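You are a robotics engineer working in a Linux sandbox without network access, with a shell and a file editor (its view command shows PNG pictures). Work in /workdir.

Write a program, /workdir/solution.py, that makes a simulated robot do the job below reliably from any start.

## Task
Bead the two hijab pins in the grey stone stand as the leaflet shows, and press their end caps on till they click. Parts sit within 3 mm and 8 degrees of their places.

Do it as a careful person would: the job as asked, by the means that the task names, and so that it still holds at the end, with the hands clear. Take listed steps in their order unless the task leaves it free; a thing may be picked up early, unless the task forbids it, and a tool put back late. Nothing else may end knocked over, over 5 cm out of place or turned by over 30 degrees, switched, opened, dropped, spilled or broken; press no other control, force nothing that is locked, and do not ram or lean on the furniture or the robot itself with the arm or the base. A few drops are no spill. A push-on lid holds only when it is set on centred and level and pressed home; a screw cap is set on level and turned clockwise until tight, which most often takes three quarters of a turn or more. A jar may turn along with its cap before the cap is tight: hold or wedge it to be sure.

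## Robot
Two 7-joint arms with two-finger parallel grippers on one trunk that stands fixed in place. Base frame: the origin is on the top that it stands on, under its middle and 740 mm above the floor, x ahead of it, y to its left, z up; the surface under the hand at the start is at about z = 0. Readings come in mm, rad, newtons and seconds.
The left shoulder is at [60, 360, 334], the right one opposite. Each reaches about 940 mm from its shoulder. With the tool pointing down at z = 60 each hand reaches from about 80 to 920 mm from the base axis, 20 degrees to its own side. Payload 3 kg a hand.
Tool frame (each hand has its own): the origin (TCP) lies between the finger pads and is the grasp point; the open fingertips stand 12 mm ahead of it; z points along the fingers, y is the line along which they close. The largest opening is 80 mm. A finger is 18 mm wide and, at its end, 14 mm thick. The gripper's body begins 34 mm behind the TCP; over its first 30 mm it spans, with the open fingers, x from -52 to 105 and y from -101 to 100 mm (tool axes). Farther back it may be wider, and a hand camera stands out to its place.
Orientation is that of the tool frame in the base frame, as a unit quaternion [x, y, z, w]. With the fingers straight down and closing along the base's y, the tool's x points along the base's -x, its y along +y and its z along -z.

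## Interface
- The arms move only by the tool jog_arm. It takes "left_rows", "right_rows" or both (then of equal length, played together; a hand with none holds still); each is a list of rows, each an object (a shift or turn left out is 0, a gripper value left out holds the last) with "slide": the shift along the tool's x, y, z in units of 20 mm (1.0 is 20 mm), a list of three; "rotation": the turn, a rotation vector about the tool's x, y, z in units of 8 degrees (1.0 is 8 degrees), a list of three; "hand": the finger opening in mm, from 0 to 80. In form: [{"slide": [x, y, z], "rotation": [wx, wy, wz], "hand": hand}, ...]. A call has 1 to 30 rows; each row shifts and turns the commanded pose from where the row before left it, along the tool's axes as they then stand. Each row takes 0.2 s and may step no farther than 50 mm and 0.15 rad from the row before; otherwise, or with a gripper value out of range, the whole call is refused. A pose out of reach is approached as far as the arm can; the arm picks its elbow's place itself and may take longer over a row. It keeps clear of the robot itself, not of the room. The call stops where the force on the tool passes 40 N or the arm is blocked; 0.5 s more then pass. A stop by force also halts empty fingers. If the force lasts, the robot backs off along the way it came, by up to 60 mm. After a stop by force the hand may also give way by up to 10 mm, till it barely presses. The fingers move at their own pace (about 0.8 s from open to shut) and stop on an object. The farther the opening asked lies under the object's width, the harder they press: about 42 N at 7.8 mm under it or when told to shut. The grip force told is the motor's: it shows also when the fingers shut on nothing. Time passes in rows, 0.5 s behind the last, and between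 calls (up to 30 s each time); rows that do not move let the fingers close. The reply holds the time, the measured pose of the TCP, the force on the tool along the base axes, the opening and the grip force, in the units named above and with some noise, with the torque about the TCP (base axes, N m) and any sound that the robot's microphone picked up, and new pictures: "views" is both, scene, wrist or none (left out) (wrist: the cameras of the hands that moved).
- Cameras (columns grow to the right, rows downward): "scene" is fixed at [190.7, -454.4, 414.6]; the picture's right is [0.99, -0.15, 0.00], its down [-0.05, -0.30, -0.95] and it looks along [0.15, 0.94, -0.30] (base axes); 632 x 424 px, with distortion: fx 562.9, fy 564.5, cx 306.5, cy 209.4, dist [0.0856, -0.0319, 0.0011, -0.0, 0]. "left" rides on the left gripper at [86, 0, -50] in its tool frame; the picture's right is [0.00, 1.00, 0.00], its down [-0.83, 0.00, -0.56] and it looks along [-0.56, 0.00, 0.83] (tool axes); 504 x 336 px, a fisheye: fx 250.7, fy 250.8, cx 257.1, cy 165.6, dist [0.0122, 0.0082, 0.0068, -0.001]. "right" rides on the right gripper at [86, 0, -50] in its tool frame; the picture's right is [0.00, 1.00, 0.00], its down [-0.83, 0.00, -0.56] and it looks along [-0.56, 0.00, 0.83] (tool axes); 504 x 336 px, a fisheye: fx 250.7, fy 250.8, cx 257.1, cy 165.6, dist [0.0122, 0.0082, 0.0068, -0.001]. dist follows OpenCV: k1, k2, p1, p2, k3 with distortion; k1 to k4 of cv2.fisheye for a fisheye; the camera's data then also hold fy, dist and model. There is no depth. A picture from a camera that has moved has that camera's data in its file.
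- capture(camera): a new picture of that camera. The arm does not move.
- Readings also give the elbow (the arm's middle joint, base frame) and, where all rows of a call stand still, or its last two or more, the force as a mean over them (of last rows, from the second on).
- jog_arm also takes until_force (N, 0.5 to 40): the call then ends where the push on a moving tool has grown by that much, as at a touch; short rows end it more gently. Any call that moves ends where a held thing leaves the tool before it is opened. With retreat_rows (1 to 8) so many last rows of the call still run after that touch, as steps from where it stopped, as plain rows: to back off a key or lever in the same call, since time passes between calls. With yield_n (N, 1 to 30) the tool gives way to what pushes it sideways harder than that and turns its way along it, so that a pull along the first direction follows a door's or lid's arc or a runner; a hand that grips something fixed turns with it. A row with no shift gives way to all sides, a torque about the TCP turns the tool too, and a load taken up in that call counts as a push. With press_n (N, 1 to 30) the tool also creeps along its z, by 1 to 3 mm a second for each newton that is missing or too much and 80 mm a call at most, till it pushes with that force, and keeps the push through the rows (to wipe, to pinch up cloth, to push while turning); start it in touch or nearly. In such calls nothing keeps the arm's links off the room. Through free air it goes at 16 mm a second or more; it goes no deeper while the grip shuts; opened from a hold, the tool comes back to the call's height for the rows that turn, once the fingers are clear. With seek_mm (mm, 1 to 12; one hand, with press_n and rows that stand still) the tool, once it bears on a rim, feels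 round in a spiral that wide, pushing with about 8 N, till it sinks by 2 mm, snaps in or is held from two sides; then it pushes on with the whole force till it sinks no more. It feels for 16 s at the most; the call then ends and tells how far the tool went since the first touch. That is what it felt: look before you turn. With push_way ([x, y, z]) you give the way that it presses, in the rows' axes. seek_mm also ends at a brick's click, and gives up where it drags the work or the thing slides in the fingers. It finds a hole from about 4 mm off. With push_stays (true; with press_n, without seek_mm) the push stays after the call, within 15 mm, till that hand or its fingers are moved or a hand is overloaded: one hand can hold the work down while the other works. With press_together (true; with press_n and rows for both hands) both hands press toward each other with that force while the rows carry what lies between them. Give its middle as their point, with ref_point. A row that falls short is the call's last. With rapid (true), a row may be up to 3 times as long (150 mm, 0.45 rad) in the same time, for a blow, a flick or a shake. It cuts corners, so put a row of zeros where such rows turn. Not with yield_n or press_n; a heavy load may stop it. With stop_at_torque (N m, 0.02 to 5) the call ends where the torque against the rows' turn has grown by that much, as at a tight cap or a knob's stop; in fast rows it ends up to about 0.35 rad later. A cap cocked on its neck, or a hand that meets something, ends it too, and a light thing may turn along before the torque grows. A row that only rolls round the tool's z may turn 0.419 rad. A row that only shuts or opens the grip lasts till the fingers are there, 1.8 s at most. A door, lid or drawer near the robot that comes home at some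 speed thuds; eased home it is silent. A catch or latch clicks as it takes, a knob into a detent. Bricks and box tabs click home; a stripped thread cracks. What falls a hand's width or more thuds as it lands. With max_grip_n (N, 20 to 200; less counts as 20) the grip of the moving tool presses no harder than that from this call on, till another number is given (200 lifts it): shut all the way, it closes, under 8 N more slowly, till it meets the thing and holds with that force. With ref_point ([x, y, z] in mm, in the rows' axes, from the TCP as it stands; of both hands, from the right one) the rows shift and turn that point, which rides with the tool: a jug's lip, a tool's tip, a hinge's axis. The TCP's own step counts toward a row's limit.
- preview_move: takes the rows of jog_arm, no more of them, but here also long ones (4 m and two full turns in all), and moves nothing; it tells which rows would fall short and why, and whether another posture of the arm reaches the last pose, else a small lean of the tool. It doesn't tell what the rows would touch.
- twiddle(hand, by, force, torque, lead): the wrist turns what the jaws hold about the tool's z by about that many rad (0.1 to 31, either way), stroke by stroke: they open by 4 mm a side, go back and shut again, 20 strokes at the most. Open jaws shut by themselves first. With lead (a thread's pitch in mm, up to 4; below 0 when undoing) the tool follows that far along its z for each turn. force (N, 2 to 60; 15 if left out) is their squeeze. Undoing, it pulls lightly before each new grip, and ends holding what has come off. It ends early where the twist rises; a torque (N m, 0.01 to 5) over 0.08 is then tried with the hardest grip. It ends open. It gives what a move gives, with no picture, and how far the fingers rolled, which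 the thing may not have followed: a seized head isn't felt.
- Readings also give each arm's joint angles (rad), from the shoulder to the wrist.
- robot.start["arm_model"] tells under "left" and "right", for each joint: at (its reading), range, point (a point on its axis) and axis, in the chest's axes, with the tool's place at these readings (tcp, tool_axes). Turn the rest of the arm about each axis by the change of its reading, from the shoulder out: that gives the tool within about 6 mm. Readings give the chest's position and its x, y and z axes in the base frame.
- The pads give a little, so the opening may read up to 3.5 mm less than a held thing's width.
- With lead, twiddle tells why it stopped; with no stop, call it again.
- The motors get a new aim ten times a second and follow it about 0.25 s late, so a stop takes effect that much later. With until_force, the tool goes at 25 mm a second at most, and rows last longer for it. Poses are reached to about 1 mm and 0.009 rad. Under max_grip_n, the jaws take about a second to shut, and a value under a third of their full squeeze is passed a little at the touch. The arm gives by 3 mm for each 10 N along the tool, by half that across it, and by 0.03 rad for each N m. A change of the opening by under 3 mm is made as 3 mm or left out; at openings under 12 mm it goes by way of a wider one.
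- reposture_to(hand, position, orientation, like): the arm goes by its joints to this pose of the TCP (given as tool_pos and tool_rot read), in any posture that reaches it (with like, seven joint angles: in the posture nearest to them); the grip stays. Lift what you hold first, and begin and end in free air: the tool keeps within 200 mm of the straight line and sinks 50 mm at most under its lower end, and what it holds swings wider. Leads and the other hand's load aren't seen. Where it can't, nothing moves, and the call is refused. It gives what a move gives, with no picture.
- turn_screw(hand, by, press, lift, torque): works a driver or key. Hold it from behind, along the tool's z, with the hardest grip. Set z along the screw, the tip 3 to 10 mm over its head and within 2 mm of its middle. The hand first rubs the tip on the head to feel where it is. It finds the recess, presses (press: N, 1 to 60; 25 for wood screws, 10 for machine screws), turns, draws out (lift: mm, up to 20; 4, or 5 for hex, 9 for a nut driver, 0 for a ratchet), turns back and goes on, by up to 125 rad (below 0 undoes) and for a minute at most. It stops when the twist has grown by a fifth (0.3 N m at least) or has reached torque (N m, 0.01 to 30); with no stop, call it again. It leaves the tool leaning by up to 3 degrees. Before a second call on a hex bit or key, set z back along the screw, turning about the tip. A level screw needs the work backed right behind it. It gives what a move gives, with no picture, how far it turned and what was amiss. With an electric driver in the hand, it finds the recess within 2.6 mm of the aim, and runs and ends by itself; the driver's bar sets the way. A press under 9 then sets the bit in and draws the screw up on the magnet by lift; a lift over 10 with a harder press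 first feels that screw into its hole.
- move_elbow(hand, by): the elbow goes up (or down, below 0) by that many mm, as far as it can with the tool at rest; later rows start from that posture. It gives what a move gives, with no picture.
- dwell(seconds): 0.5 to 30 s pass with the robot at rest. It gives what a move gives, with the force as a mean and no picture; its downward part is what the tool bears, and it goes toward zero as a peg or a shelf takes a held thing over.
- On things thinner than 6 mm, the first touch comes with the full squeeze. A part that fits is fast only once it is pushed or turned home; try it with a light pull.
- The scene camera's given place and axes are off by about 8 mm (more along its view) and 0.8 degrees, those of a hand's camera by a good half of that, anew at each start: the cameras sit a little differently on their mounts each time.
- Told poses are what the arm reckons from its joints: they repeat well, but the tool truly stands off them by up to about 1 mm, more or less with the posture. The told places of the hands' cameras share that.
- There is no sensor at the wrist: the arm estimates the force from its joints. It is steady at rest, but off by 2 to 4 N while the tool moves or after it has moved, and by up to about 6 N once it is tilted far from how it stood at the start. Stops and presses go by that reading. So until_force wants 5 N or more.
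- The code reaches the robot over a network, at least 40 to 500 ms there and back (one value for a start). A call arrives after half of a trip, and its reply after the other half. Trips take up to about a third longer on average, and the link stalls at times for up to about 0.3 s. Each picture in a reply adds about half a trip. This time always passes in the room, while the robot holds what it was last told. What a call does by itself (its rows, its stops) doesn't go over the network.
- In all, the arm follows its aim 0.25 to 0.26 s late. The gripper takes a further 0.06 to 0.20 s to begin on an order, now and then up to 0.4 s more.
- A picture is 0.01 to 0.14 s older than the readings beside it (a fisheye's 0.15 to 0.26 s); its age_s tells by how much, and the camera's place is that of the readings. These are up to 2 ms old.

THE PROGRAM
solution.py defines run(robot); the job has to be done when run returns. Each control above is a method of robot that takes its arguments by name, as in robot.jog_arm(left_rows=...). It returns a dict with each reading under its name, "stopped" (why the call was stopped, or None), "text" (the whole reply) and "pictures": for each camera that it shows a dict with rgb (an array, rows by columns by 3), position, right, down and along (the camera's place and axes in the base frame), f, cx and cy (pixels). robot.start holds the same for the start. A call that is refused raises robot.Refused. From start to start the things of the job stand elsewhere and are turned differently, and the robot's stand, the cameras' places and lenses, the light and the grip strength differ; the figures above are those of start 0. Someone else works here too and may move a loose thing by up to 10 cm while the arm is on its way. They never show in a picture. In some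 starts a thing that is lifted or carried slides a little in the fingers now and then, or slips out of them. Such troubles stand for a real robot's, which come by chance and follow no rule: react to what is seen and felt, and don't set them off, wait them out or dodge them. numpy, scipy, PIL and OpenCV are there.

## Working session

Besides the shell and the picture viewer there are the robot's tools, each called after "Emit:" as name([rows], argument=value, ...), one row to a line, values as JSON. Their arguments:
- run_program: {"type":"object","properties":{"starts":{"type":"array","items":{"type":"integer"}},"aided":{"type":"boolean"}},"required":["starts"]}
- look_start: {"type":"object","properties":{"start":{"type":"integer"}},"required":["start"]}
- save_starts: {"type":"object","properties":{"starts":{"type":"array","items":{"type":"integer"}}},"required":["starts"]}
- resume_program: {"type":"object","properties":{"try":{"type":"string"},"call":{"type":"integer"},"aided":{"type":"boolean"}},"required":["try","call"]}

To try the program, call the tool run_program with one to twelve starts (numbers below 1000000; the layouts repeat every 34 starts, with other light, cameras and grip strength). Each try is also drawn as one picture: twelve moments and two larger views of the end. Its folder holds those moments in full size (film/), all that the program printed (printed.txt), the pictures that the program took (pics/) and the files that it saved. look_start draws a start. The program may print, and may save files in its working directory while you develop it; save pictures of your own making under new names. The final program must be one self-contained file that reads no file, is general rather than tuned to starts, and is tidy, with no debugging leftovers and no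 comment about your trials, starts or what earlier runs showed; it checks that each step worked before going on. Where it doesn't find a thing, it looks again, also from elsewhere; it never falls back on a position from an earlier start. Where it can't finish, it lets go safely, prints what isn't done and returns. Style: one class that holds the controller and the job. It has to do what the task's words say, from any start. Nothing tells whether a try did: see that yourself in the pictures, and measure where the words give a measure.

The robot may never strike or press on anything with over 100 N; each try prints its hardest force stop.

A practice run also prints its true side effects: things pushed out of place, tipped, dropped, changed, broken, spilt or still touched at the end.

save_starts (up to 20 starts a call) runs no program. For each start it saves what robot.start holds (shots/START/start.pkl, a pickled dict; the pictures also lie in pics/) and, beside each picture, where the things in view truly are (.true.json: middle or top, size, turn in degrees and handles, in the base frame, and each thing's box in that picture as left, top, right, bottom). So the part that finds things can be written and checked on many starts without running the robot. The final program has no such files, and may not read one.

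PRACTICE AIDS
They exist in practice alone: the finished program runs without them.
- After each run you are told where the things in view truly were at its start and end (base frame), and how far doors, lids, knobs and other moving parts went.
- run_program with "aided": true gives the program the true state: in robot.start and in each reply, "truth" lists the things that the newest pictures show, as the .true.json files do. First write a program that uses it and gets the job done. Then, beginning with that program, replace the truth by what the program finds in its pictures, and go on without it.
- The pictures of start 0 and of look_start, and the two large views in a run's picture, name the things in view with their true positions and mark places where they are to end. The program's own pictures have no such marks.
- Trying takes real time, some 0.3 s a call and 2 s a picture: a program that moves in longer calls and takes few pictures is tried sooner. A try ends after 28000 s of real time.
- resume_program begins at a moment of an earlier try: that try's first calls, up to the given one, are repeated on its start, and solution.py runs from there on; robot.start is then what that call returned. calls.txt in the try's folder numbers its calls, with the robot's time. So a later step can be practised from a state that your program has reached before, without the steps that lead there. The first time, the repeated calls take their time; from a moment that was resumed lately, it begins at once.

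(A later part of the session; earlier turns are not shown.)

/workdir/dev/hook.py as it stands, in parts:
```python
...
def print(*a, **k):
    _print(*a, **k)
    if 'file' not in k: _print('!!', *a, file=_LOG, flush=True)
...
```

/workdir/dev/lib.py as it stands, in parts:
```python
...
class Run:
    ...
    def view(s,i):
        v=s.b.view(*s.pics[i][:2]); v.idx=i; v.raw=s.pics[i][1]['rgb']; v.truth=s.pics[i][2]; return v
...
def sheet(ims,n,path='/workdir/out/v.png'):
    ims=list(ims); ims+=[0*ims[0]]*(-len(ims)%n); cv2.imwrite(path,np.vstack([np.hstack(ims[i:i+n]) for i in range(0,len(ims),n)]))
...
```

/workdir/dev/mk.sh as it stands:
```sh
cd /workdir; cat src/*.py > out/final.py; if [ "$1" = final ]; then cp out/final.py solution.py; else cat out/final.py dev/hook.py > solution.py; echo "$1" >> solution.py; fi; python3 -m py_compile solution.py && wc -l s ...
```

```bash
cd /workdir; sh dev/mk.sh; cat dev/hook.py; cat dev/lib.py; cat dev/droppin.py; cat dev/ed.py; cat dev/sum.py; ls runs | tail -12
```

```text
1643 solution.py


# ======== development only ========
import pickle as _pk, time as _tm, traceback as _tb
np.set_printoptions(precision=2, suppress=True, linewidth=220)
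_LOG = open('log.txt', 'w'); _EV = []; _REP = []
def _f(a):
    if isinstance(a, SimpleNamespace):
        if hasattr(a, 'heading'): return f'<{a.hand[0]} t{a.tilt} h{a.heading:.0f} c{a.cost:.1f} p{a.point.round()} y{a.hold[1]:.0f}>'
        if hasattr(a, 'kind'): return f'<{a.colour} {a.kind} {None if a.pos is None else a.pos.round(1)} {a.axis.round(2) if a.axis[2]<.999 else ""}>'
        if hasattr(a, 'yaw'): return f'<box {a.pos.round(1)} {np.degrees(a.yaw):.1f} s{a.score:.2f}>'
        return '<v>'
    if isinstance(a, (list, tuple)): return '(' + ' '.join(_f(x) for x in a[:4]) + ')'
    if isinstance(a, (float, np.floating)): return f'{a:.2f}'
    return str(a)
class _Robot:
    def __init__(s, r): s.r = r; s.start = s.last = r.start; s.Refused = r.Refused; s.n = 0; s.truth = r.start.get('truth'); s.t = 0
    def __getattr__(s, name):
        def call(**k):
            if name in ('reposture_to', 'jog_arm'): _REP.append([s.n, name, k, {h: s.last[h + '_joint angles'] for h in HANDS}, None, ''])
            try: rep = getattr(s.r, name)(**k)
            except s.Refused as e: print('   REFUSED', name, e, file=_LOG); raise
            if name in ('reposture_to', 'jog_arm'): _REP[-1][4:] = {h: rep[h + '_joint angles'] for h in HANDS}, rep['text'][-400:]
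            if 'left_joint angles' in rep: s.last = rep
            s.n += 1; s.t = rep.get('time_s', s.t)
            if rep.get('truth') and name == 'capture': s.truth = rep['truth']
            extra = [l[:110] for l in rep['text'].split('\n') if not l.startswith(('left_', 'right_', 'chest', 'time_s')) and 'allow a turn' not in l and 'so far' not in l and name != 'capture']
            h = k.get('hand') or ('left' if 'left_rows' in k else 'right')
            if name in ('jog_arm', 'reposture_to'): print(f'    .{s.n}', name[:3], h[0], np.array(rep[h + '_tool_pos']), 'F', rep[h + '_wrist_force'], 'g', rep[h + '_finger_gap'], k.get('until_force', ''), *extra, file=_LOG)
            elif extra: print(f'    .{s.n}', name, *extra, file=_LOG)
            if name == 'capture': s.pic = rep['pictures'][k['camera']]
            return rep
        return call
def _near(s, p, names):
    T = [t for t in s.robot.truth or [] if t['name'] in names]
    if not T or p is None: return ''
    t = min(T, key=lambda t: np.linalg.norm(np.array(t['centre'][:2]) - p[:2]) + .3 * abs(t['centre'][2] - p[2])); return f" TRUE {t['centre']} tilt {t['tilt']}"
def _wrap(name, before=False, keep=False):
    fn = getattr(PinBeader, name)
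    def w(s, *a, **k):
        if before: print(f'[{s.robot.n} {s.robot.t:.0f}s] >', name, *map(_f, a), file=_LOG, flush=True)
        pre = _pk.dumps(([_light(x) for x in a], s.mount, s.gain, s.held and {**vars(s.held), 'part': _light(s.held.part)}, {q: v for q, v in s.state.items() if q not in ('pictures', 'text', 'truth')}, s.board)) if keep else None
        r = fn(s, *a, **k); x = ''
        if name == 'inspect': x = _near(s, a[0].pos, ('bead', 'end cap'))
        if name == 'measure_seat': x = _near(s, r, ('hijab pin',))
        if name == 'in_hand':
            p, R = s.pose(s.held.hand); x = f' was {s.held.pos} {s.held.axis} world {p + R @ r}' + _near(s, p + R @ r, ('bead', 'end cap'))
        if name == 'calibrate': x = ' '.join(f'{m[:3]}{np.degrees(m[3:])}' for m in s.mount.values())
        if name in ('survey', 'identify'): x = ' '.join(_f(p) for p in s.parts) + _f([s.stand, s.block, s.board])
        if not before or x: print(f'[{s.robot.n}]  ', name, *[_f(q) for q in a[:1]], '->', _f(r), x, file=_LOG, flush=True)
        if keep: _EV.append((name, s.robot.n, pre, r, s.robot.truth))
        return r
    setattr(PinBeader, name, w)
def _light(x):
    if isinstance(x, list): return [_light(y) for y in x]
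    if isinstance(x, SimpleNamespace) and hasattr(x, 'rgb'): return x.idx
    if isinstance(x, SimpleNamespace) and hasattr(x, 'views'): return SimpleNamespace(**{**vars(x), 'views': _light(x.views)})
    if isinstance(x, SimpleNamespace) and hasattr(x, 'heading'): return None
    return x
_PICS = []; _look = PinBeader.look
def _lk(s, h):
    v = _look(s, h); v.idx = len(_PICS); _PICS.append((h, s.robot.pic, s.robot.truth, s.robot.n)); return v
PinBeader.look = _lk
for _n in ('survey', 'seat_pin', 'fit_part', 'relay', 'hunt', 'tune', 'pick', 'grasp', 'hover', 'set_down', 'lower_onto', 'put_aside', 'press_cap', 'slide'): _wrap(_n, True)
for _n in ('inspect', 'in_hand', 'measure_seat', 'shows'): _wrap(_n, keep=True)
_wrap('calibrate')
_print = print
def print(*a, **k):
    _print(*a, **k)
    if 'file' not in k: _print('!!', *a, file=_LOG, flush=True)
import io as _io, os as _os
_SNAP = {}
class _P(_pk.Pickler):
    def persistent_id(s, o): return o.idx if isinstance(o, SimpleNamespace) and hasattr(o, 'rgb') else None
_attempt = PinBeader.attempt
def _att(s, step, *a):
    if a and (_SKIP and any(a[0] is s.parts[k] for k in _SKIP)): return
    f = _io.BytesIO(); _P(f).dump({k: v for k, v in vars(s).items() if k not in ('robot', 'state')}); _SNAP[s.robot.n] = f.getvalue()
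    return _attempt(s, step, *a)
PinBeader.attempt = _att
def run(robot):
    t = _tm.process_time(); b = PinBeader(_Robot(robot))
    if _RESUME:
        pics, _, _, gain, snap = _pk.load(open(f'/workdir/runs/{_RESUME[0]}/log.pkl', 'rb')); b.gain = gain; cache = {}
        _PICS.extend(pics); b.robot.n = _RESUME[1]
        class U(_pk.Unpickler):
            def persistent_load(s, i):
                if i not in cache: cache[i] = b.view(*pics[i][:2]); cache[i].idx = i
                return cache[i]
        vars(b).update(U(_io.BytesIO(snap[_RESUME[1]])).load())
    try: b.run()
    except Exception: print(_tb.format_exc()[-400:])
    print('cpu %.0f' % (_tm.process_time() - t)); _LOG.flush()
    _pk.dump((_PICS, _EV, b.mount, b.gain, _SNAP, _REP), open('log.pkl', 'wb'))
_RESUME = _SKIP = None
import sys,pickle,glob,io; sys.path.insert(0,'/workdir/out')
import final; from final import *
np.set_printoptions(precision=2,suppress=True,linewidth=220)
class Run:
    def __init__(s,name):
        s.name=name; s.pics,s.ev,s.mount,s.gain,*r=pickle.load(open(f'/workdir/runs/{name}/log.pkl','rb')); s.snap=r[0] if r else {}; s.rep=r[1] if len(r)>1 else []
        s.b=PinBeader(SimpleNamespace(start={})); s.b.gain=s.gain; s.b.mount=s.mount
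    def view(s,i):
        v=s.b.view(*s.pics[i][:2]); v.idx=i; v.raw=s.pics[i][1]['rgb']; v.truth=s.pics[i][2]; return v
    def events(s,name):
        for n,call,pre,res,truth in s.ev:
            if n!=name: continue
            a,mount,gain,held,state,board=pickle.loads(pre); b=s.b; b.mount,b.gain,b.state,b.board=mount,gain,state,board
            b.held=held and SimpleNamespace(**held)
            a=[[s.view(i) for i in x] if isinstance(x,list) else x for x in a]
            for x in a:
                if hasattr(x,'views'): x.views=[s.view(i) for i in x.views]
            yield call,a,res,truth
def crop(b,v,p,half=32,zoom=4,marks=(),gamma=.6,text=''):
    c=b.project(v,np.array(p,float)); M=np.array([[zoom,0,zoom*(half-c[0])],[0,zoom,zoom*(half-c[1])]])
    im=cv2.warpAffine(v.raw[...,::-1].copy(),M,(2*half*zoom,)*2,flags=cv2.INTER_CUBIC); im=(255*(im/255.)**gamma).astype(np.uint8)
    for q,col in marks:
        for u in np.atleast_2d(b.project(v,np.array(q,float))): cv2.circle(im,tuple(np.round(M@np.r_[u,1]).astype(int).tolist()),1,col,-1)
    cv2.putText(im,text,(2,12),0,.4,(0,255,255)); return im
def sheet(ims,n,path='/workdir/out/v.png'):
    ims=list(ims); ims+=[0*ims[0]]*(-len(ims)%n); cv2.imwrite(path,np.vstack([np.hstack(ims[i:i+n]) for i in range(0,len(ims),n)]))
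def nearest(truth,p,names):
    return min((t for t in truth if t['name'] in names),key=lambda t:np.linalg.norm(np.array(t['centre'])-p))
def restore(r,call=None):
    call=max(k for k in r.snap if call is None or k<=call); cache={}
    class U(pickle.Unpickler):
        def persistent_load(s,i):
            if i not in cache: cache[i]=r.view(i)
            return cache[i]
    vars(r.b).update(U(io.BytesIO(r.snap[call])).load()); b=r.b
    b.state={}
    for h in HANDS: put(b,h,b.parked(h)); b.state[h+'_finger_gap']=24
    return b
def put(b,h,q):
    p,R,_=b.forward(h,q); b.state.update({h+'_joint angles':q,h+'_tool_pos':p,h+'_tool_rot':Rotation.from_matrix(R).as_quat()})
_rng=np.random.default_rng()
def _work(s):
    s.attempt(s.survey)
    for pin in s.parts[:2]:
      try:
        s.draw_pin(pin); h=s.held.hand; mode=_rng.choice(['free','free','block','stand','between'])
        if mode!='block':
            spots=s.free_spots(pin)[:25]
            spot={'free':spots[_rng.integers(len(spots))],'stand':flat(s.seat(s.stand,pin.metal))+_rng.normal(0,15,3)*(1,1,0),'between':(s.stand.pos+s.block.pos)/2}[mode]
            plan=s.approach(h,spot+_rng.choice([160,160,220])*UP,s.held.tilt,0*UP,1,without=[pin])
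            if plan: s.hover(plan)
        else: s.jog(h,s.pose(h)[0]+_rng.normal(0,8,3)*(1,1,0),s.pose(h)[1])
        spot=flat(s.pose(h)[0]); z=s.pose(h)[0][2]; s.held=None; s.fingers(h,OPEN); pin.pos=None; s.rise(h)
        V=s.look_at(spot,290,[h,HANDS[h=='left']],3)
        T=[t for t in s.robot.truth if t['name']=='hijab pin']
        print('DROP',pin.name,mode,z.round(),spot[:2].round(),[v.idx for v in V],T,file=_LOG)
        T=[t for t in T if t['tilt']>5 and abs(max(t['size'])-PIN_LENGTH[pin.colour])<4]
        if T:
            V=s.look_at(np.array(T[0]['centre']),150,[h,HANDS[h=='left']],2); print('CLOSE',[v.idx for v in V],file=_LOG)
      except Setback as e: print('skip',e,file=_LOG)
PinBeader.work=_work
A,B,C,D,K,F,H=['/workdir/'+p for p in 'src/a_head.py src/b_see.py src/c_plan.py src/d_move.py src/e_know.py src/f_job.py dev/hook.py'.split()]
def sub(p,a,b,n=1):
    s=open(p).read(); assert a in s,(p,a); open(p,'w').write(s.replace(a,b) if n==0 else s.replace(a,b,n))
def method(p,name,new):
    import re
    s=open(p).read(); m=re.search(r'(    @staticmethod\n)?    def '+name+r'\(',s); assert m,name
    e=re.search(r'\n\n(    def |    @|    # --|\ndef )|\Z',s[m.end():]); j=m.end()+e.start()
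    open(p,'w').write(s[:m.start()]+new.strip('\n')+(s[j:] if j<len(s) else '\n') if new.strip() else s[:m.start()]+s[j+2:])
import sys,glob,re
for d in sorted(glob.glob('/workdir/runs/%s_*'%sys.argv[1])):
    L=open(d+'/log.txt').read().split('\n'); out=[]; n=None; cur=''
    for l in L:
        m=re.match(r'\[\d+ \d+s\] > (seat_pin|fit_part) <(\w+) (\w)',l)
        if m: cur=m[2][:3]+m[3]; out.append(' '+cur)
        elif '> lower_onto' in l: m=re.search(r'<(\w) t(-?\d+)',l); out.append(f':{m[1]}{m[2]}'); n=0
        elif n is not None and re.search(r'g [\d.]+ 5 stopped',l): out.append('x')
        elif '> relay' in l: out.append('R')
        elif '> hunt' in l: out.append('H')
        elif l.startswith('!! Setback'): out.append('!'); n=None
        elif '> press_cap' in l: n=None
        elif 'REFUSED' in l: out.append('f')
        if 'snap' in l: out.append('S'+re.search(r', ([-\d.]+)\] g',l)[1].split('.')[0])
        if re.search(r'g [\d.]+ 8',l): n=None
        if 'thud' in l: out.append('T')
        if 'leant' in l or 'blocked' in l or 'passed its limit' in l: out.append('#')
    print(d.split('/')[-1],''.join(out))
029_start23
029_start32
030_start16
030_start22
030_start23
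030_start32
031_start1
031_start12
031_start2
031_start20
031_start29
031_start5
```

Emit:
run_program(starts=[136,139,143,146,150,158], aided=true)

```text
start 136: the program ran to its end; ended at 600 s after 519 calls; force stops 0; side effects: none; picture: runs/032_start136/film.png
truly, at the start (base frame, mm): pin stand middle [347.0, 565.0, 26.0], turned -4.0 degrees; hijab pin middle [233.0, 190.0, 55.0], turned -65.0 degrees; bead middle [541.0, 291.0, 5.0], turned 4.0 degrees; bead middle [546.0, 408.0, 5.0], turned -148.0 degrees; bead middle [399.0, 415.0, 10.0], turned -40.0 degrees; bead middle [561.0, 345.0, 5.0], turned -157.0 degrees; hijab pin middle [276.0, 210.0, 50.0], turned -65.0 degrees; bead middle [545.0, 480.0, 5.0], turned -164.0 degrees; bead middle [484.0, 326.0, 10.0], turned 94.0 degrees; bead middle [359.0, 336.0, 8.0], turned -108.0 degrees; end cap middle [193.0, 514.0, 7.0], turned 74.0 degrees; end cap middle [307.0, 371.0, 7.0], turned 167.0 degrees; rolled hijab middle [437.0, 50.0, 46.0], turned -115.0 degrees; rolled hijab middle [437.0, -30.0, 46.0], turned 44.0 degrees; long divider middle [544.0, -95.0, 35.0], turned -90.0 degrees; long divider middle [509.0, -95.0, 35.0], turned -90.0 degrees
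truly, at the end (base frame, mm): pin stand middle [347.0, 565.0, 26.0], turned -4.0 degrees; hijab pin middle [319.0, 567.0, 57.0], turned 4.0 degrees; bead middle [319.0, 566.0, 66.0], turned 24.0 degrees; bead middle [319.0, 567.0, 96.0], turned 13.0 degrees; bead middle [320.0, 567.0, 86.0], turned -78.0 degrees; bead middle [320.0, 567.0, 76.0], turned -7.0 degrees; hijab pin middle [375.0, 563.0, 52.0], turned -85.0 degrees; bead middle [375.0, 563.0, 66.0], turned -3.0 degrees; bead middle [375.0, 563.0, 76.0], turned 63.0 degrees; bead middle [375.0, 563.0, 86.0], turned -141.0 degrees; end cap middle [319.0, 567.0, 109.0], turned 24.0 degrees; end cap middle [375.0, 563.0, 99.0], turned 116.0 degrees; bamboo organiser middle [336.0, -220.0, 32.0], turned -90.0 degrees; rolled hijab middle [357.0, -30.0, 46.0], turned -23.0 degrees; rolled hijab middle [277.0, -30.0, 46.0], turned -90.0 degrees; rolled hijab middle [437.0, -30.0, 46.0], turned 44.0 degrees
Setback: the fingers met something over the black bead.
Both pins are beaded and capped.
cpu 44

start 139: the program ran to its end; ended at 484 s after 374 calls; force stops 0; side effects: none; picture: runs/032_start139/film.png
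truly, at the start (base frame, mm): pin stand middle [244.0, 347.0, 26.0], turned -27.0 degrees; hijab pin middle [249.0, 190.0, 55.0], turned -98.0 degrees; bead middle [278.0, 74.0, 5.0], turned 124.0 degrees; bead middle [448.0, 67.0, 5.0], turned 119.0 degrees; bead middle [462.0, 371.0, 10.0], turned 134.0 degrees; bead middle [510.0, 132.0, 5.0], turned -60.0 degrees; hijab pin middle [296.0, 184.0, 50.0], turned -98.0 degrees; bead middle [396.0, 204.0, 10.0], turned -85.0 degrees; bead middle [475.0, 267.0, 10.0], turned 112.0 degrees; bead middle [421.0, 434.0, 5.0], turned -173.0 degrees; end cap middle [279.0, 470.0, 7.0], turned 108.0 degrees; end cap middle [336.0, 463.0, 7.0], turned -66.0 degrees; leaflet middle [643.0, 276.0, 133.0], turned -89.0 degrees; rolled hijab middle [387.0, -50.0, 46.0], turned -115.0 degrees; long divider middle [494.0, -195.0, 35.0], turned -90.0 degrees; wooden block middle [273.0, 187.0, 25.0], turned -8.0 degrees
truly, at the end (base frame, mm): pin stand middle [244.0, 347.0, 26.0], turned -27.0 degrees; hijab pin middle [218.0, 359.0, 57.0], turned 29.0 degrees; bead middle [278.0, 74.0, 5.0], turned 124.0 degrees; bead middle [448.0, 67.0, 5.0], turned 119.0 degrees; bead middle [462.0, 371.0, 10.0], turned 134.0 degrees; bead middle [510.0, 132.0, 5.0], turned -60.0 degrees; hijab pin middle [235.0, 324.0, 58.0], turned -83.0 degrees; bead middle [396.0, 204.0, 10.0], turned -85.0 degrees; bead middle [475.0, 267.0, 10.0], turned 112.0 degrees; bead middle [421.0, 434.0, 5.0], turned -173.0 degrees; end cap middle [279.0, 470.0, 7.0], turned 108.0 degrees; end cap middle [336.0, 463.0, 7.0], turned -66.0 degrees; rolled hijab middle [307.0, -130.0, 46.0], turned -23.0 degrees; rolled hijab middle [387.0, -130.0, 46.0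], turned 44.0 degrees; rolled hijab middle [227.0, -130.0, 46.0], turned -90.0 degrees; rolled hijab middle [307.0, -50.0, 46.0], turned 178.0 degrees
Setback: the silver pin did not go on.
Setback: the silver pin is not on the stand.
Setback: the fingers did not close rightly on the silver pin.
Setback: the fingers did not close rightly on the silver pin.
Setback: the fingers did not close rightly on the silver pin.
Setback: the fingers did not close rightly on the silver pin.
Setback: the fingers did not close rightly on the silver pin.
Setback: the fingers did not close rightly on the silver pin.
Setback: the fingers did not close rightly on the silver pin.
Setback: the fingers did not close rightly on the silver pin.
Setback: the fingers did not close rightly on the silver pin.
Setback: the fingers did not close rightly on the silver pin.
Giving up: a step keeps failing.
Not done: silver pin (silver pin), green bead (gold pin), blue bead (silver pin), white bead (gold pin), pink bead (silver pin), red bead (gold pin), black bead (silver pin), white bead (gold pin), gold cap (gold pin), silver cap (silver pin)
cpu 27

start 143: the program ran to its end; ended at 573 s after 473 calls; force stops 0; side effects: none; picture: runs/032_start143/film.png
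truly, at the start (base frame, mm): pin stand middle [435.0, 461.0, 26.0], turned -177.0 degrees; hijab pin middle [263.0, 205.0, 55.0], turned -78.0 degrees; bead middle [542.0, 262.0, 10.0], turned -45.0 degrees; bead middle [448.0, 193.0, 10.0], turned 105.0 degrees; bead middle [305.0, 345.0, 5.0], turned 52.0 degrees; bead middle [389.0, 366.0, 5.0], turned 140.0 degrees; hijab pin middle [310.0, 215.0, 50.0], turned -78.0 degrees; bead middle [499.0, 110.0, 5.0], turned 59.0 degrees; bead middle [155.0, 259.0, 5.0], turned -31.0 degrees; bead middle [505.0, 270.0, 10.0], turned 88.0 degrees; end cap middle [156.0, 431.0, 7.0], turned -58.0 degrees; end cap middle [380.0, 299.0, 7.0], turned 20.0 degrees; rolled hijab middle [437.0, 0.0, 46.0], turned -115.0 degrees; rolled hijab middle [437.0, -80.0, 46.0], turned 44.0 degrees; rolled hijab middle [357.0, 0.0, 46.0], turned 178.0 degrees; leaflet middle [687.0, 334.0, 133.0], turned -94.0 degrees
truly, at the end (base frame, mm): pin stand middle [435.0, 461.0, 26.0], turned -177.0 degrees; hijab pin middle [462.0, 463.0, 57.0], turned 34.0 degrees; bead middle [462.0, 463.0, 66.0], turned 167.0 degrees; bead middle [462.0, 462.0, 96.0], turned 145.0 degrees; bead middle [463.0, 463.0, 86.0], turned 34.0 degrees; bead middle [462.0, 463.0, 76.0], turned -148.0 degrees; hijab pin middle [407.0, 460.0, 52.0], turned 102.0 degrees; bead middle [407.0, 460.0, 66.0], turned 176.0 degrees; bead middle [408.0, 460.0, 76.0], turned -136.0 degrees; bead middle [407.0, 460.0, 86.0], turned -31.0 degrees; end cap middle [462.0, 463.0, 109.0], turned 155.0 degrees; end cap middle [407.0, 460.0, 99.0], turned -12.0 degrees; rolled hijab middle [357.0, -80.0, 46.0], turned -23.0 degrees; rolled hijab middle [277.0, -80.0, 46.0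], turned -90.0 degrees; rolled hijab middle [437.0, -80.0, 46.0], turned 44.0 degrees; bamboo organiser middle [336.0, -270.0, 32.0], turned -90.0 degrees
Setback: the silver cap slipped from the fingers.
Both pins are beaded and capped.
cpu 46

start 146: the program ran to its end; ended at 560 s after 480 calls; force stops 0; side effects: none; picture: runs/032_start146/film.png
truly, at the start (base frame, mm): pin stand middle [294.0, 292.0, 26.0], turned 164.0 degrees; hijab pin middle [292.0, 133.0, 55.0], turned -71.0 degrees; bead middle [380.0, 345.0, 5.0], turned 16.0 degrees; bead middle [473.0, 156.0, 5.0], turned 73.0 degrees; bead middle [508.0, 209.0, 10.0], turned -165.0 degrees; bead middle [426.0, 482.0, 5.0], turned 15.0 degrees; hijab pin middle [338.0, 149.0, 50.0], turned -71.0 degrees; bead middle [388.0, 226.0, 5.0], turned -126.0 degrees; bead middle [415.0, 433.0, 5.0], turned 13.0 degrees; bead middle [349.0, 459.0, 5.0], turned 27.0 degrees; end cap middle [209.0, 356.0, 7.0], turned 154.0 degrees; end cap middle [472.0, 459.0, 7.0], turned -176.0 degrees; rolled hijab middle [437.0, 0.0, 46.0], turned -115.0 degrees; leaflet middle [685.0, 274.0, 133.0], turned -91.0 degrees; rolled hijab middle [437.0, -80.0, 46.0], turned 44.0 degrees; rolled hijab middle [357.0, 0.0, 46.0], turned 178.0 degrees
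truly, at the end (base frame, mm): pin stand middle [294.0, 292.0, 26.0], turned 164.0 degrees; hijab pin middle [321.0, 284.0, 57.0], turned -64.0 degrees; bead middle [320.0, 284.0, 66.0], turned 36.0 degrees; bead middle [321.0, 285.0, 96.0], turned 43.0 degrees; bead middle [320.0, 284.0, 86.0], turned 175.0 degrees; bead middle [321.0, 285.0, 76.0], turned 31.0 degrees; hijab pin middle [267.0, 300.0, 52.0], turned 67.0 degrees; bead middle [268.0, 300.0, 66.0], turned 113.0 degrees; bead middle [267.0, 299.0, 76.0], turned -27.0 degrees; bead middle [267.0, 299.0, 86.0], turned 156.0 degrees; end cap middle [321.0, 284.0, 109.0], turned 54.0 degrees; end cap middle [267.0, 300.0, 99.0], turned -167.0 degrees; rolled hijab middle [357.0, -80.0, 46.0], turned -23.0 degrees; rolled hijab middle [277.0, -80.0, 46.0], turned -90.0 degrees; rolled hijab middle [437.0, -80.0, 46.0], turned 44.0 degrees; bamboo organiser middle [336.0, -270.0, 32.0], turned -90.0 degrees
Setback: the right hand fell short of its aim.
Both pins are beaded and capped.
cpu 41

start 150: the program ran to its end; ended at 619 s after 477 calls; force stops 0; side effects: none; picture: runs/032_start150/film.png
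truly, at the start (base frame, mm): pin stand middle [286.0, 320.0, 26.0], turned 51.0 degrees; hijab pin middle [327.0, 175.0, 55.0], turned -82.0 degrees; bead middle [560.0, 452.0, 5.0], turned 86.0 degrees; bead middle [555.0, 129.0, 10.0], turned -95.0 degrees; bead middle [396.0, 426.0, 5.0], turned 12.0 degrees; bead middle [379.0, 274.0, 5.0], turned -72.0 degrees; hijab pin middle [375.0, 182.0, 50.0], turned -82.0 degrees; bead middle [370.0, 391.0, 5.0], turned -98.0 degrees; bead middle [349.0, 104.0, 5.0], turned 48.0 degrees; bead middle [400.0, 328.0, 5.0], turned 131.0 degrees; end cap middle [159.0, 386.0, 7.0], turned 7.0 degrees; end cap middle [412.0, 377.0, 7.0], turned -83.0 degrees; rolled hijab middle [437.0, 0.0, 46.0], turned -115.0 degrees; rolled hijab middle [437.0, -80.0, 46.0], turned 44.0 degrees; rolled hijab middle [357.0, 0.0, 46.0], turned 178.0 degrees; rolled hijab middle [357.0, -80.0, 46.0], turned -23.0 degrees
truly, at the end (base frame, mm): pin stand middle [287.0, 320.0, 26.0], turned 51.0 degrees; hijab pin middle [270.0, 298.0, 57.0], turned 154.0 degrees; bead middle [270.0, 298.0, 66.0], turned -126.0 degrees; bead middle [270.0, 299.0, 96.0], turned -12.0 degrees; bead middle [270.0, 299.0, 86.0], turned -72.0 degrees; bead middle [270.0, 298.0, 76.0], turned -141.0 degrees; bead middle [305.0, 343.0, 66.0], turned -114.0 degrees; bead middle [304.0, 343.0, 76.0], turned 169.0 degrees; bead middle [304.0, 343.0, 86.0], turned 90.0 degrees; end cap middle [270.0, 298.0, 109.0], turned -92.0 degrees; end cap middle [304.0, 342.0, 99.0], turned -69.0 degrees; rolled hijab middle [357.0, -80.0, 46.0], turned -23.0 degrees; rolled hijab middle [277.0, -80.0, 46.0], turned -90.0 degrees; rolled hijab middle [437.0, -80.0,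 46.0], turned 44.0 degrees; bamboo organiser middle [336.0, -270.0, 32.0], turned -90.0 degrees; rolled hijab middle [357.0, 0.0, 46.0], turned 178.0 degrees
Both pins are beaded and capped.
cpu 55

start 158: the program ran to its end; ended at 638 s after 382 calls; force stops 0; side effects: none; picture: runs/032_start158/film.png
truly, at the start (base frame, mm): pin stand middle [259.0, 395.0, 26.0], turned 131.0 degrees; hijab pin middle [223.0, 276.0, 55.0], turned -128.0 degrees; bead middle [469.0, 135.0, 10.0], turned 138.0 degrees; bead middle [477.0, 261.0, 10.0], turned -158.0 degrees; bead middle [440.0, 398.0, 5.0], turned -86.0 degrees; bead middle [326.0, 255.0, 5.0], turned -168.0 degrees; hijab pin middle [261.0, 246.0, 50.0], turned -128.0 degrees; bead middle [412.0, 337.0, 5.0], turned 111.0 degrees; bead middle [378.0, 411.0, 5.0], turned -17.0 degrees; bead middle [534.0, 415.0, 5.0], turned 106.0 degrees; end cap middle [181.0, 502.0, 7.0], turned 8.0 degrees; end cap middle [390.0, 461.0, 7.0], turned 24.0 degrees; rolled hijab middle [437.0, 0.0, 46.0], turned -115.0 degrees; rolled hijab middle [437.0, -80.0, 46.0], turned 44.0 degrees; rolled hijab middle [357.0, 0.0, 46.0], turned 178.0 degrees; rolled hijab middle [357.0, -80.0, 46.0], turned -23.0 degrees
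truly, at the end (base frame, mm): pin stand middle [259.0, 395.0, 26.0], turned 131.0 degrees; hijab pin middle [278.0, 374.0, 57.0], turned -90.0 degrees; bead middle [278.0, 373.0, 66.0], turned 68.0 degrees; bead middle [277.0, 373.0, 76.0], turned -159.0 degrees; bead middle [278.0, 374.0, 86.0], turned -77.0 degrees; bead middle [277.0, 373.0, 96.0], turned 174.0 degrees; hijab pin middle [241.0, 416.0, 52.0], turned -25.0 degrees; bead middle [241.0, 417.0, 66.0], turned 173.0 degrees; bead middle [241.0, 417.0, 76.0], turned 3.0 degrees; bead middle [241.0, 417.0, 86.0], turned 28.0 degrees; end cap middle [181.0, 502.0, 7.0], turned 8.0 degrees; end cap middle [390.0, 461.0, 7.0], turned 24.0 degrees; rolled hijab middle [357.0, -80.0, 46.0], turned -23.0 degrees; rolled hijab middle [277.0, -80.0, 46.0], turned -90.0 degrees; rolled hijab middle [437.0, -80.0, 46.0], turned 44.0 degrees; bamboo organiser middle [336.0, -270.0, 32.0], turned -90.0 degrees
Setback: no clear way for the left arm.
Setback: no hand can get at the gold cap.
Setback: no clear way for the left arm.
Setback: no hand can get at the gold cap.
Setback: no clear way for the left arm.
Setback: no hand can get at the gold cap.
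Setback: no clear way for the left arm.
Setback: no hand can get at the gold cap.
Setback: no clear way for the left arm.
Setback: no hand can get at the gold cap.
Setback: no clear way for the left arm.
Setback: no hand can get at the gold cap.
Giving up: a step keeps failing.
Not done: gold cap (gold pin), silver cap (silver pin)
cpu 467
```

```bash
cd /workdir; python3 dev/sum.py 032; grep -n "seat_pin" runs/032_start139/log.txt | head -5; awk '/> seat_pin <silver/{c++} c>=1' runs/032_start139/log.txt | cut -c1-200 | head -60
```

```text
032_start136  golp:l45x silp:l35x greb:l35 blub:l35 whib:l35 pinb:l35 redb:l35 blabRR! blabRRR:l35 whib:l35 golc:l35xxS14 silc:l35S9
032_start139  golp:r35 silp:r25xxxxxxxxxxxxxxxxx! silp:r25xxxx! silp! silp! silp! silp! silp! silp! silp! silp! silp! silp!
032_start143  golp:l35x silp:l25x greb:l35 blub:l25 whib:l35 pinb:l45 redb:l25 blabH:l35 whib:l25 golcR:l25S9 silc! silcH:l25S10
032_start146  golp:r25x silp:r15x greb:l35 blub:r35 whib:l25 pinb:l45 redb:l25 blabH:l45 whib:r25 golcR! golcR:l25S11 silc:l25xS16
032_start150  golp:r25x silp:r25 greb:l35 blub:l25 whib:l45 pinb:r15 redb:l35 blab:l25 whib:l35 golcR:l35xxxS10 silc:l35xS9
032_start158  golp:r15 silp:l35x greb:r25 blub:l35x whib:l35 pinb:l35 redb:l35 blab:l35 whib:r35 golcR! golcR! golcR! golcR! golcR! golcR! golcR! golcR! golcR! golcR! golcR! golcR!
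31:[35 45s] > seat_pin <gold pin [247.8 190.6  50. ] >
76:[84 124s] > seat_pin <silver pin [295.3 184.   50. ] >
179:[186 243s] > seat_pin <silver pin [295.  184.4  50. ] >
220:[227 293s] > seat_pin <silver pin None >
237:[242 313s] > seat_pin <silver pin [294.4 184.7  50. ] >
[84 124s] > seat_pin <silver pin [295.3 184.   50. ] >
[84 124s] > tune right
[84 124s] > hover <r t25 h240 c0.8 p[295. 184.  78.] y0>
    .85 rep r [240.2 280.6 141.9] F [-0.8, -1.6, -1.6] g 24.4 
    .86 rep r [295.2 183.6 144.4] F [0.6, -0.4, -0.1] g 24.4 
    .87 jog r [284.8 209.1 144.2] F [0.8, 0.2, -0.6] g 24.4 
    .90 jog r [322.9 187.8 144.7] F [0.9, -0.3, 0.2] g 24.4 
[92]   measure_seat block -> [295.02 184.4   50.  ]  TRUE [296.0, 184.0, 50.0] tilt 0
[92 133s] > grasp <silver pin [295.  184.4  50. ] > <r t25 h240 c0.8 p[295. 184.  78.] y0> [295.02 184.4   78.  ]
    .93 jog r [295.4 184.5 144.3] F [0.1, 0.2, 0.1] g 24.4 
    .94 jog r [294.4 184.3  91.3] F [1.4, -0.3, 0.5] g 24.4 
    .95 jog r [295.1 184.9  92.5] F [0.8, -0.3, -0.1] g 24.4 
    .96 jog r [294.7 184.1  77.6] F [0.4, -0.1, 0.0] g 24.4 7
    .97 jog r [294.7 183.9  77.3] F [0.6, -0.1, 0.0] g 2.4 
    .98 jog r [295.3 183.6 144. ] F [0.5, -0.5, -0.8] g 2.2 
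[98 141s] > hover <r t25 h190 c0.4 p[268. 334.  80.] y0>
    .99 rep r [294.8 182.6 191.1] F [-0.2, -0.3, -0.2] g 2.2 
    .100 rep r [267.8 334.1 147.6] F [-0.5, -2.9, 3.4] g 2.4 
    .101 jog r [280.3 357.8 147. ] F [-1.0, -2.4, 2.0] g 2.2 
    .104 jog r [288.4 315.2 147.1] F [-0.5, -1.4, -0.6] g 2.2 
[106]   measure_seat stand -> [267.87 334.43  52.  ]  TRUE [282.0, 315.0, 98.0] tilt 10
[106 150s] > lower_onto <r t25 h190 c0.4 p[268. 334.  80.] y0> [-31.94   0.11  67.09] [267.87 334.43  52.  ] 2.60 12
    .107 jog r [268.1 334.2 147. ] F [-1.8, -1.9, -0.2] g 2.2 
    .108 jog r [268.2 335.  146.7] F [-0.4, -1.0, -0.8] g 2.2 7 stopped in row 3 (right hand): the force on the tool changed by as much as was asked; the commanded pose now l
    .109 jog r [267.4 334.1 151. ] F [-1.3, -1.1, -1.9] g 2.2 
    .110 jog r [264.7 333.7 150.7] F [-1.4, -1.4, -1.2] g 2.2 
    .111 jog r [264.9 333.5 149.6] F [-1.3, -0.9, -1.3] g 2.2 7
    .112 jog r [265.4 334.1 146.2] F [-0.9, -1.2, -1.1] g 2.2 5 stopped in row 5 (right hand): the force on the tool changed by as much as was asked; the commanded pose now l
    .113 jog r [264.8 334.6 151.6] F [-1.1, -0.9, -1.5] g 2.2 
    .114 jog r [270.1 333.6 151.3] F [-0.5, -0.5, -0.6] g 2.2 
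    .115 jog r [269.4 335.4 149.3] F [-0.3, -0.9, -0.4] g 2.2 7
    .116 jog r [270.4 334.5 149. ] F [-0.3, -1.1, -0.5] g 2.2 
    .117 jog r [271.  334.7 145.9] F [0.2, -0.9, -0.4] g 2.2 5 stopped in row 5 (right hand): the force on the tool changed by as much as was asked; the commanded pose now l
    .118 jog r [269.9 333.9 150.4] F [-0.6, -0.8, -1.4] g 2.2 
    .119 jog r [267.4 337.2 150.4] F [-0.7, -0.7, -1.9] g 2.2 
    .120 jog r [266.4 337.4 150.5] F [-0.7, -1.2, -1.4] g 2.2 7
    .121 jog r [266.7 337.2 150.2] F [-0.8, -1.1, -1.5] g 2.2 
    .122 jog r [267.2 337.1 145.7] F [-0.4, -1.1, -1.1] g 2.2 5 stopped in row 6 (right hand): the force on the tool changed by as much as was asked; the commanded pose now l
    .123 jog r [266.6 336.5 150.2] F [-1.0, -1.3, -1.4] g 2.2 
    .124 jog r [267.7 331.8 151.3] F [-1.6, -0.9, -1.8] g 2.2 
    .125 jog r [267.8 332.2 149.5] F [-1.5, -0.8, -1.7] g 2.2 7
    .126 jog r [267.8 332.6 145.6] F [-0.6, -0.8, -0.5] g 2.2 5 stopped in row 5 (right hand): the force on the tool changed by as much as was asked; the commanded pose now l
    .127 jog r [267.8 331.6 151. ] F [-1.5, -0.9, -1.7] g 2.2 
    .128 jog r [264.6 336.2 151. ] F [-0.3, -0.3, -1.3] g 2.2 
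    .129 jog r [264.7 336.  149.6] F [-0.8, -0.5, -1.3] g 2.2 7
    .130 jog r [265.  336.5 145.6] F [-0.2, -0.5, -1.3] g 2.2 5 stopped in row 5 (right hand): the force on the tool changed by as much as was asked; the commanded pose now l
    .131 jog r [264.6 335.8 150.6] F [-0.1, -0.6, -1.5] g 2.2 
    .132 jog r [270.3 332.8 150.2] F [-0.5, -0.3, -1.5] g 2.2 
    .133 jog r [269.5 332.  150.3] F [-0.7, -0.3, -1.4] g 2.2 7
    .134 jog r [270.2 332.2 145.1] F [0.2, -0.6, 0.3] g 2.2 5 stopped in row 5 (right hand): the force on the tool changed by as much as was asked; the commanded pose now l
    .135 jog r [269.8 331.8 150.7] F [0.2, -1.6, -0.2] g 2.2 
    .136 jog r [265.6 332.  151.6] F [-0.3, -0.8, -0.5] g 2.2 
    .137 jog r [265.1 331.1 149. ] F [-1.0, -0.5, -0.4] g 2.2 7
    .138 jog r [265.5 331.1 144.6] F [-0.5, -0.3, -0.3] g 2.2 5 stopped in row 5 (right hand): the force on the tool changed by as much as was asked; the commanded pose now l
    .139 jog r [265.4 330.8 150.6] F [-0.7, 0.3, -1.0] g 2.2 
    .140 jog r [268.9 337.6 151.3] F [-1.2, -0.1, 0.0] g 2.2 
    .141 jog r [269.6 337.  148.8] F [-0.1, -0.5, 0.5] g 2.2 7
    .142 jog r [269.8 336.8 144.5] F [0.3, -1.0, 1.1] g 2.2 5 stopped in row 5 (right hand): the force on the tool changed by as much as was asked; the commanded pose now l
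    .143 jog r [269.4 336.8 150.7] F [0.2, -0.9, 0.1] g 2.2 
    .144 jog r [262.1 332.9 150.9] F [0.2, 0.0, -0.9] g 2.2 
```

View /workdir/runs/032_start139/film.png

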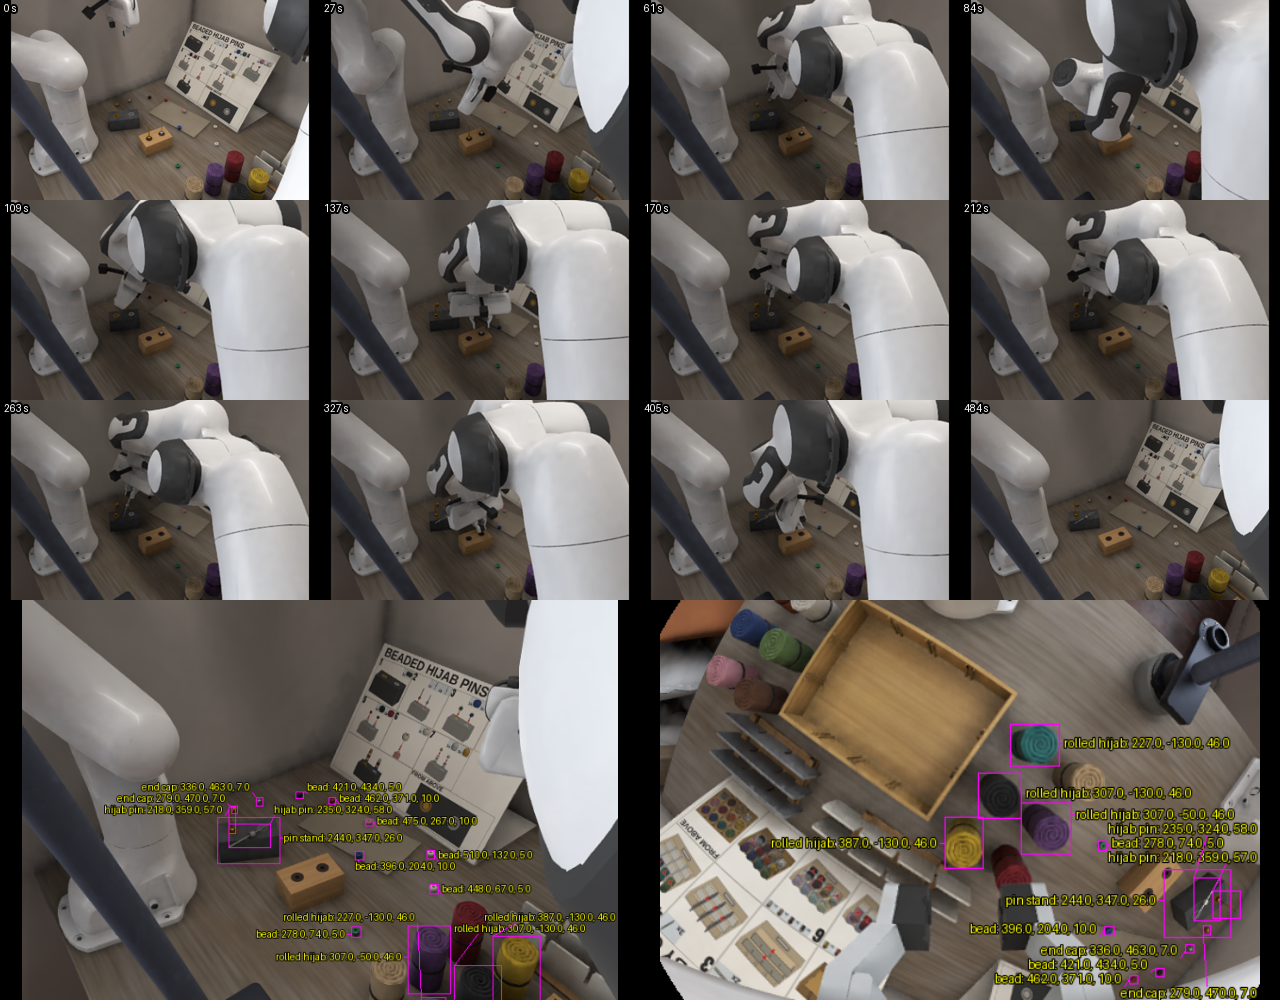

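```bash
cd /workdir; cat > dev/t1.py <<'E'
from lib import *
r=Run('032_start139')
ims=[]
for i,(h,p,t,n) in enumerate(r.pics):
    if 40<n<240:
        print(i,h,n,[ (q['centre'],q['tilt'],q.get('turn')) for q in t if q['name']=='hijab pin'])
print([q for q in r.pics[18][2] if q['name']=='hijab pin'])
sel=[i for i,(h,p,t,n) in enumerate(r.pics) if 55<n<230]
for i in sel:
    v=r.view(i); im=cv2.resize(v.raw[40:336,150:360,::-1],None,fx=1.5,fy=1.5,interpolation=cv2.INTER_CUBIC); im=(255*(im/255.)**.6).astype(np.uint8); cv2.putText(im,str(i),(2,12),0,.4,(0,255,255)); ims.append(im)
sheet(ims[:12],4)
E
cd dev; python3 t1.py
```

```text
11 right 41 [([249.0, 190.0, 55.0], 0, None), ([296.0, 184.0, 50.0], 0, None)]
12 right 44 [([249.0, 190.0, 55.0], 0, None), ([296.0, 184.0, 50.0], 0, None)]
13 right 47 [([249.0, 190.0, 55.0], 0, None), ([296.0, 184.0, 50.0], 0, None)]
14 right 52 [([249.0, 190.0, 55.0], 0, None), ([296.0, 184.0, 50.0], 0, None)]
15 right 55 [([249.0, 190.0, 55.0], 0, None), ([296.0, 184.0, 50.0], 0, None)]
16 right 72 [([247.0, 362.0, 123.0], 0, None), ([296.0, 184.0, 50.0], 0, None)]
17 right 75 [([219.0, 329.0, 123.0], 0, None), ([296.0, 184.0, 50.0], 0, None)]
18 right 84 [([218.0, 359.0, 57.0], 0, None), ([296.0, 184.0, 50.0], 0, None)]
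19 right 89 [([218.0, 359.0, 57.0], 0, None), ([296.0, 184.0, 50.0], 0, None)]
20 right 92 [([218.0, 359.0, 57.0], 0, None), ([296.0, 184.0, 50.0], 0, None)]
21 right 103 [([218.0, 359.0, 57.0], 0, None), ([275.0, 355.0, 98.0], 10, None)]
22 right 106 [([218.0, 359.0, 57.0], 0, None), ([282.0, 315.0, 98.0], 10, None)]
23 right 190 [([218.0, 359.0, 57.0], 0, None), ([266.0, 356.0, 101.0], 23, None)]
24 right 193 [([218.0, 359.0, 57.0], 0, None), ([273.0, 313.0, 100.0], 23, None)]
25 right 217 [([218.0, 359.0, 57.0], 0, None), ([235.0, 324.0, 58.0], 90, None)]
26 right 220 [([218.0, 359.0, 57.0], 0, None), ([235.0, 324.0, 58.0], 90, None)]
27 right 223 [([218.0, 359.0, 57.0], 0, None), ([235.0, 324.0, 58.0], 90, None)]
28 right 227 [([218.0, 359.0, 57.0], 0, None), ([235.0, 324.0, 58.0], 90, None)]
29 right 232 [([218.0, 359.0, 57.0], 0, None), ([235.0, 324.0, 58.0], 90, None)]
30 right 235 [([218.0, 359.0, 57.0], 0, None), ([235.0, 324.0, 58.0], 90, None)]
[{'name': 'hijab pin', 'centre': [218.0, 359.0, 57.0], 'size': [12.0, 11.0, 104.0], 'yaw': 29.0, 'tilt': 0, 'foot_top_z': [5.0, 109.0]}, {'name': 'hijab pin', 'centre': [296.0, 184.0, 50.0], 'size': [12.0, 11.0, 94.0], 'yaw': -98.0, 'tilt': 0, 'foot_top_z': [3.0, 97.0]}]
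```

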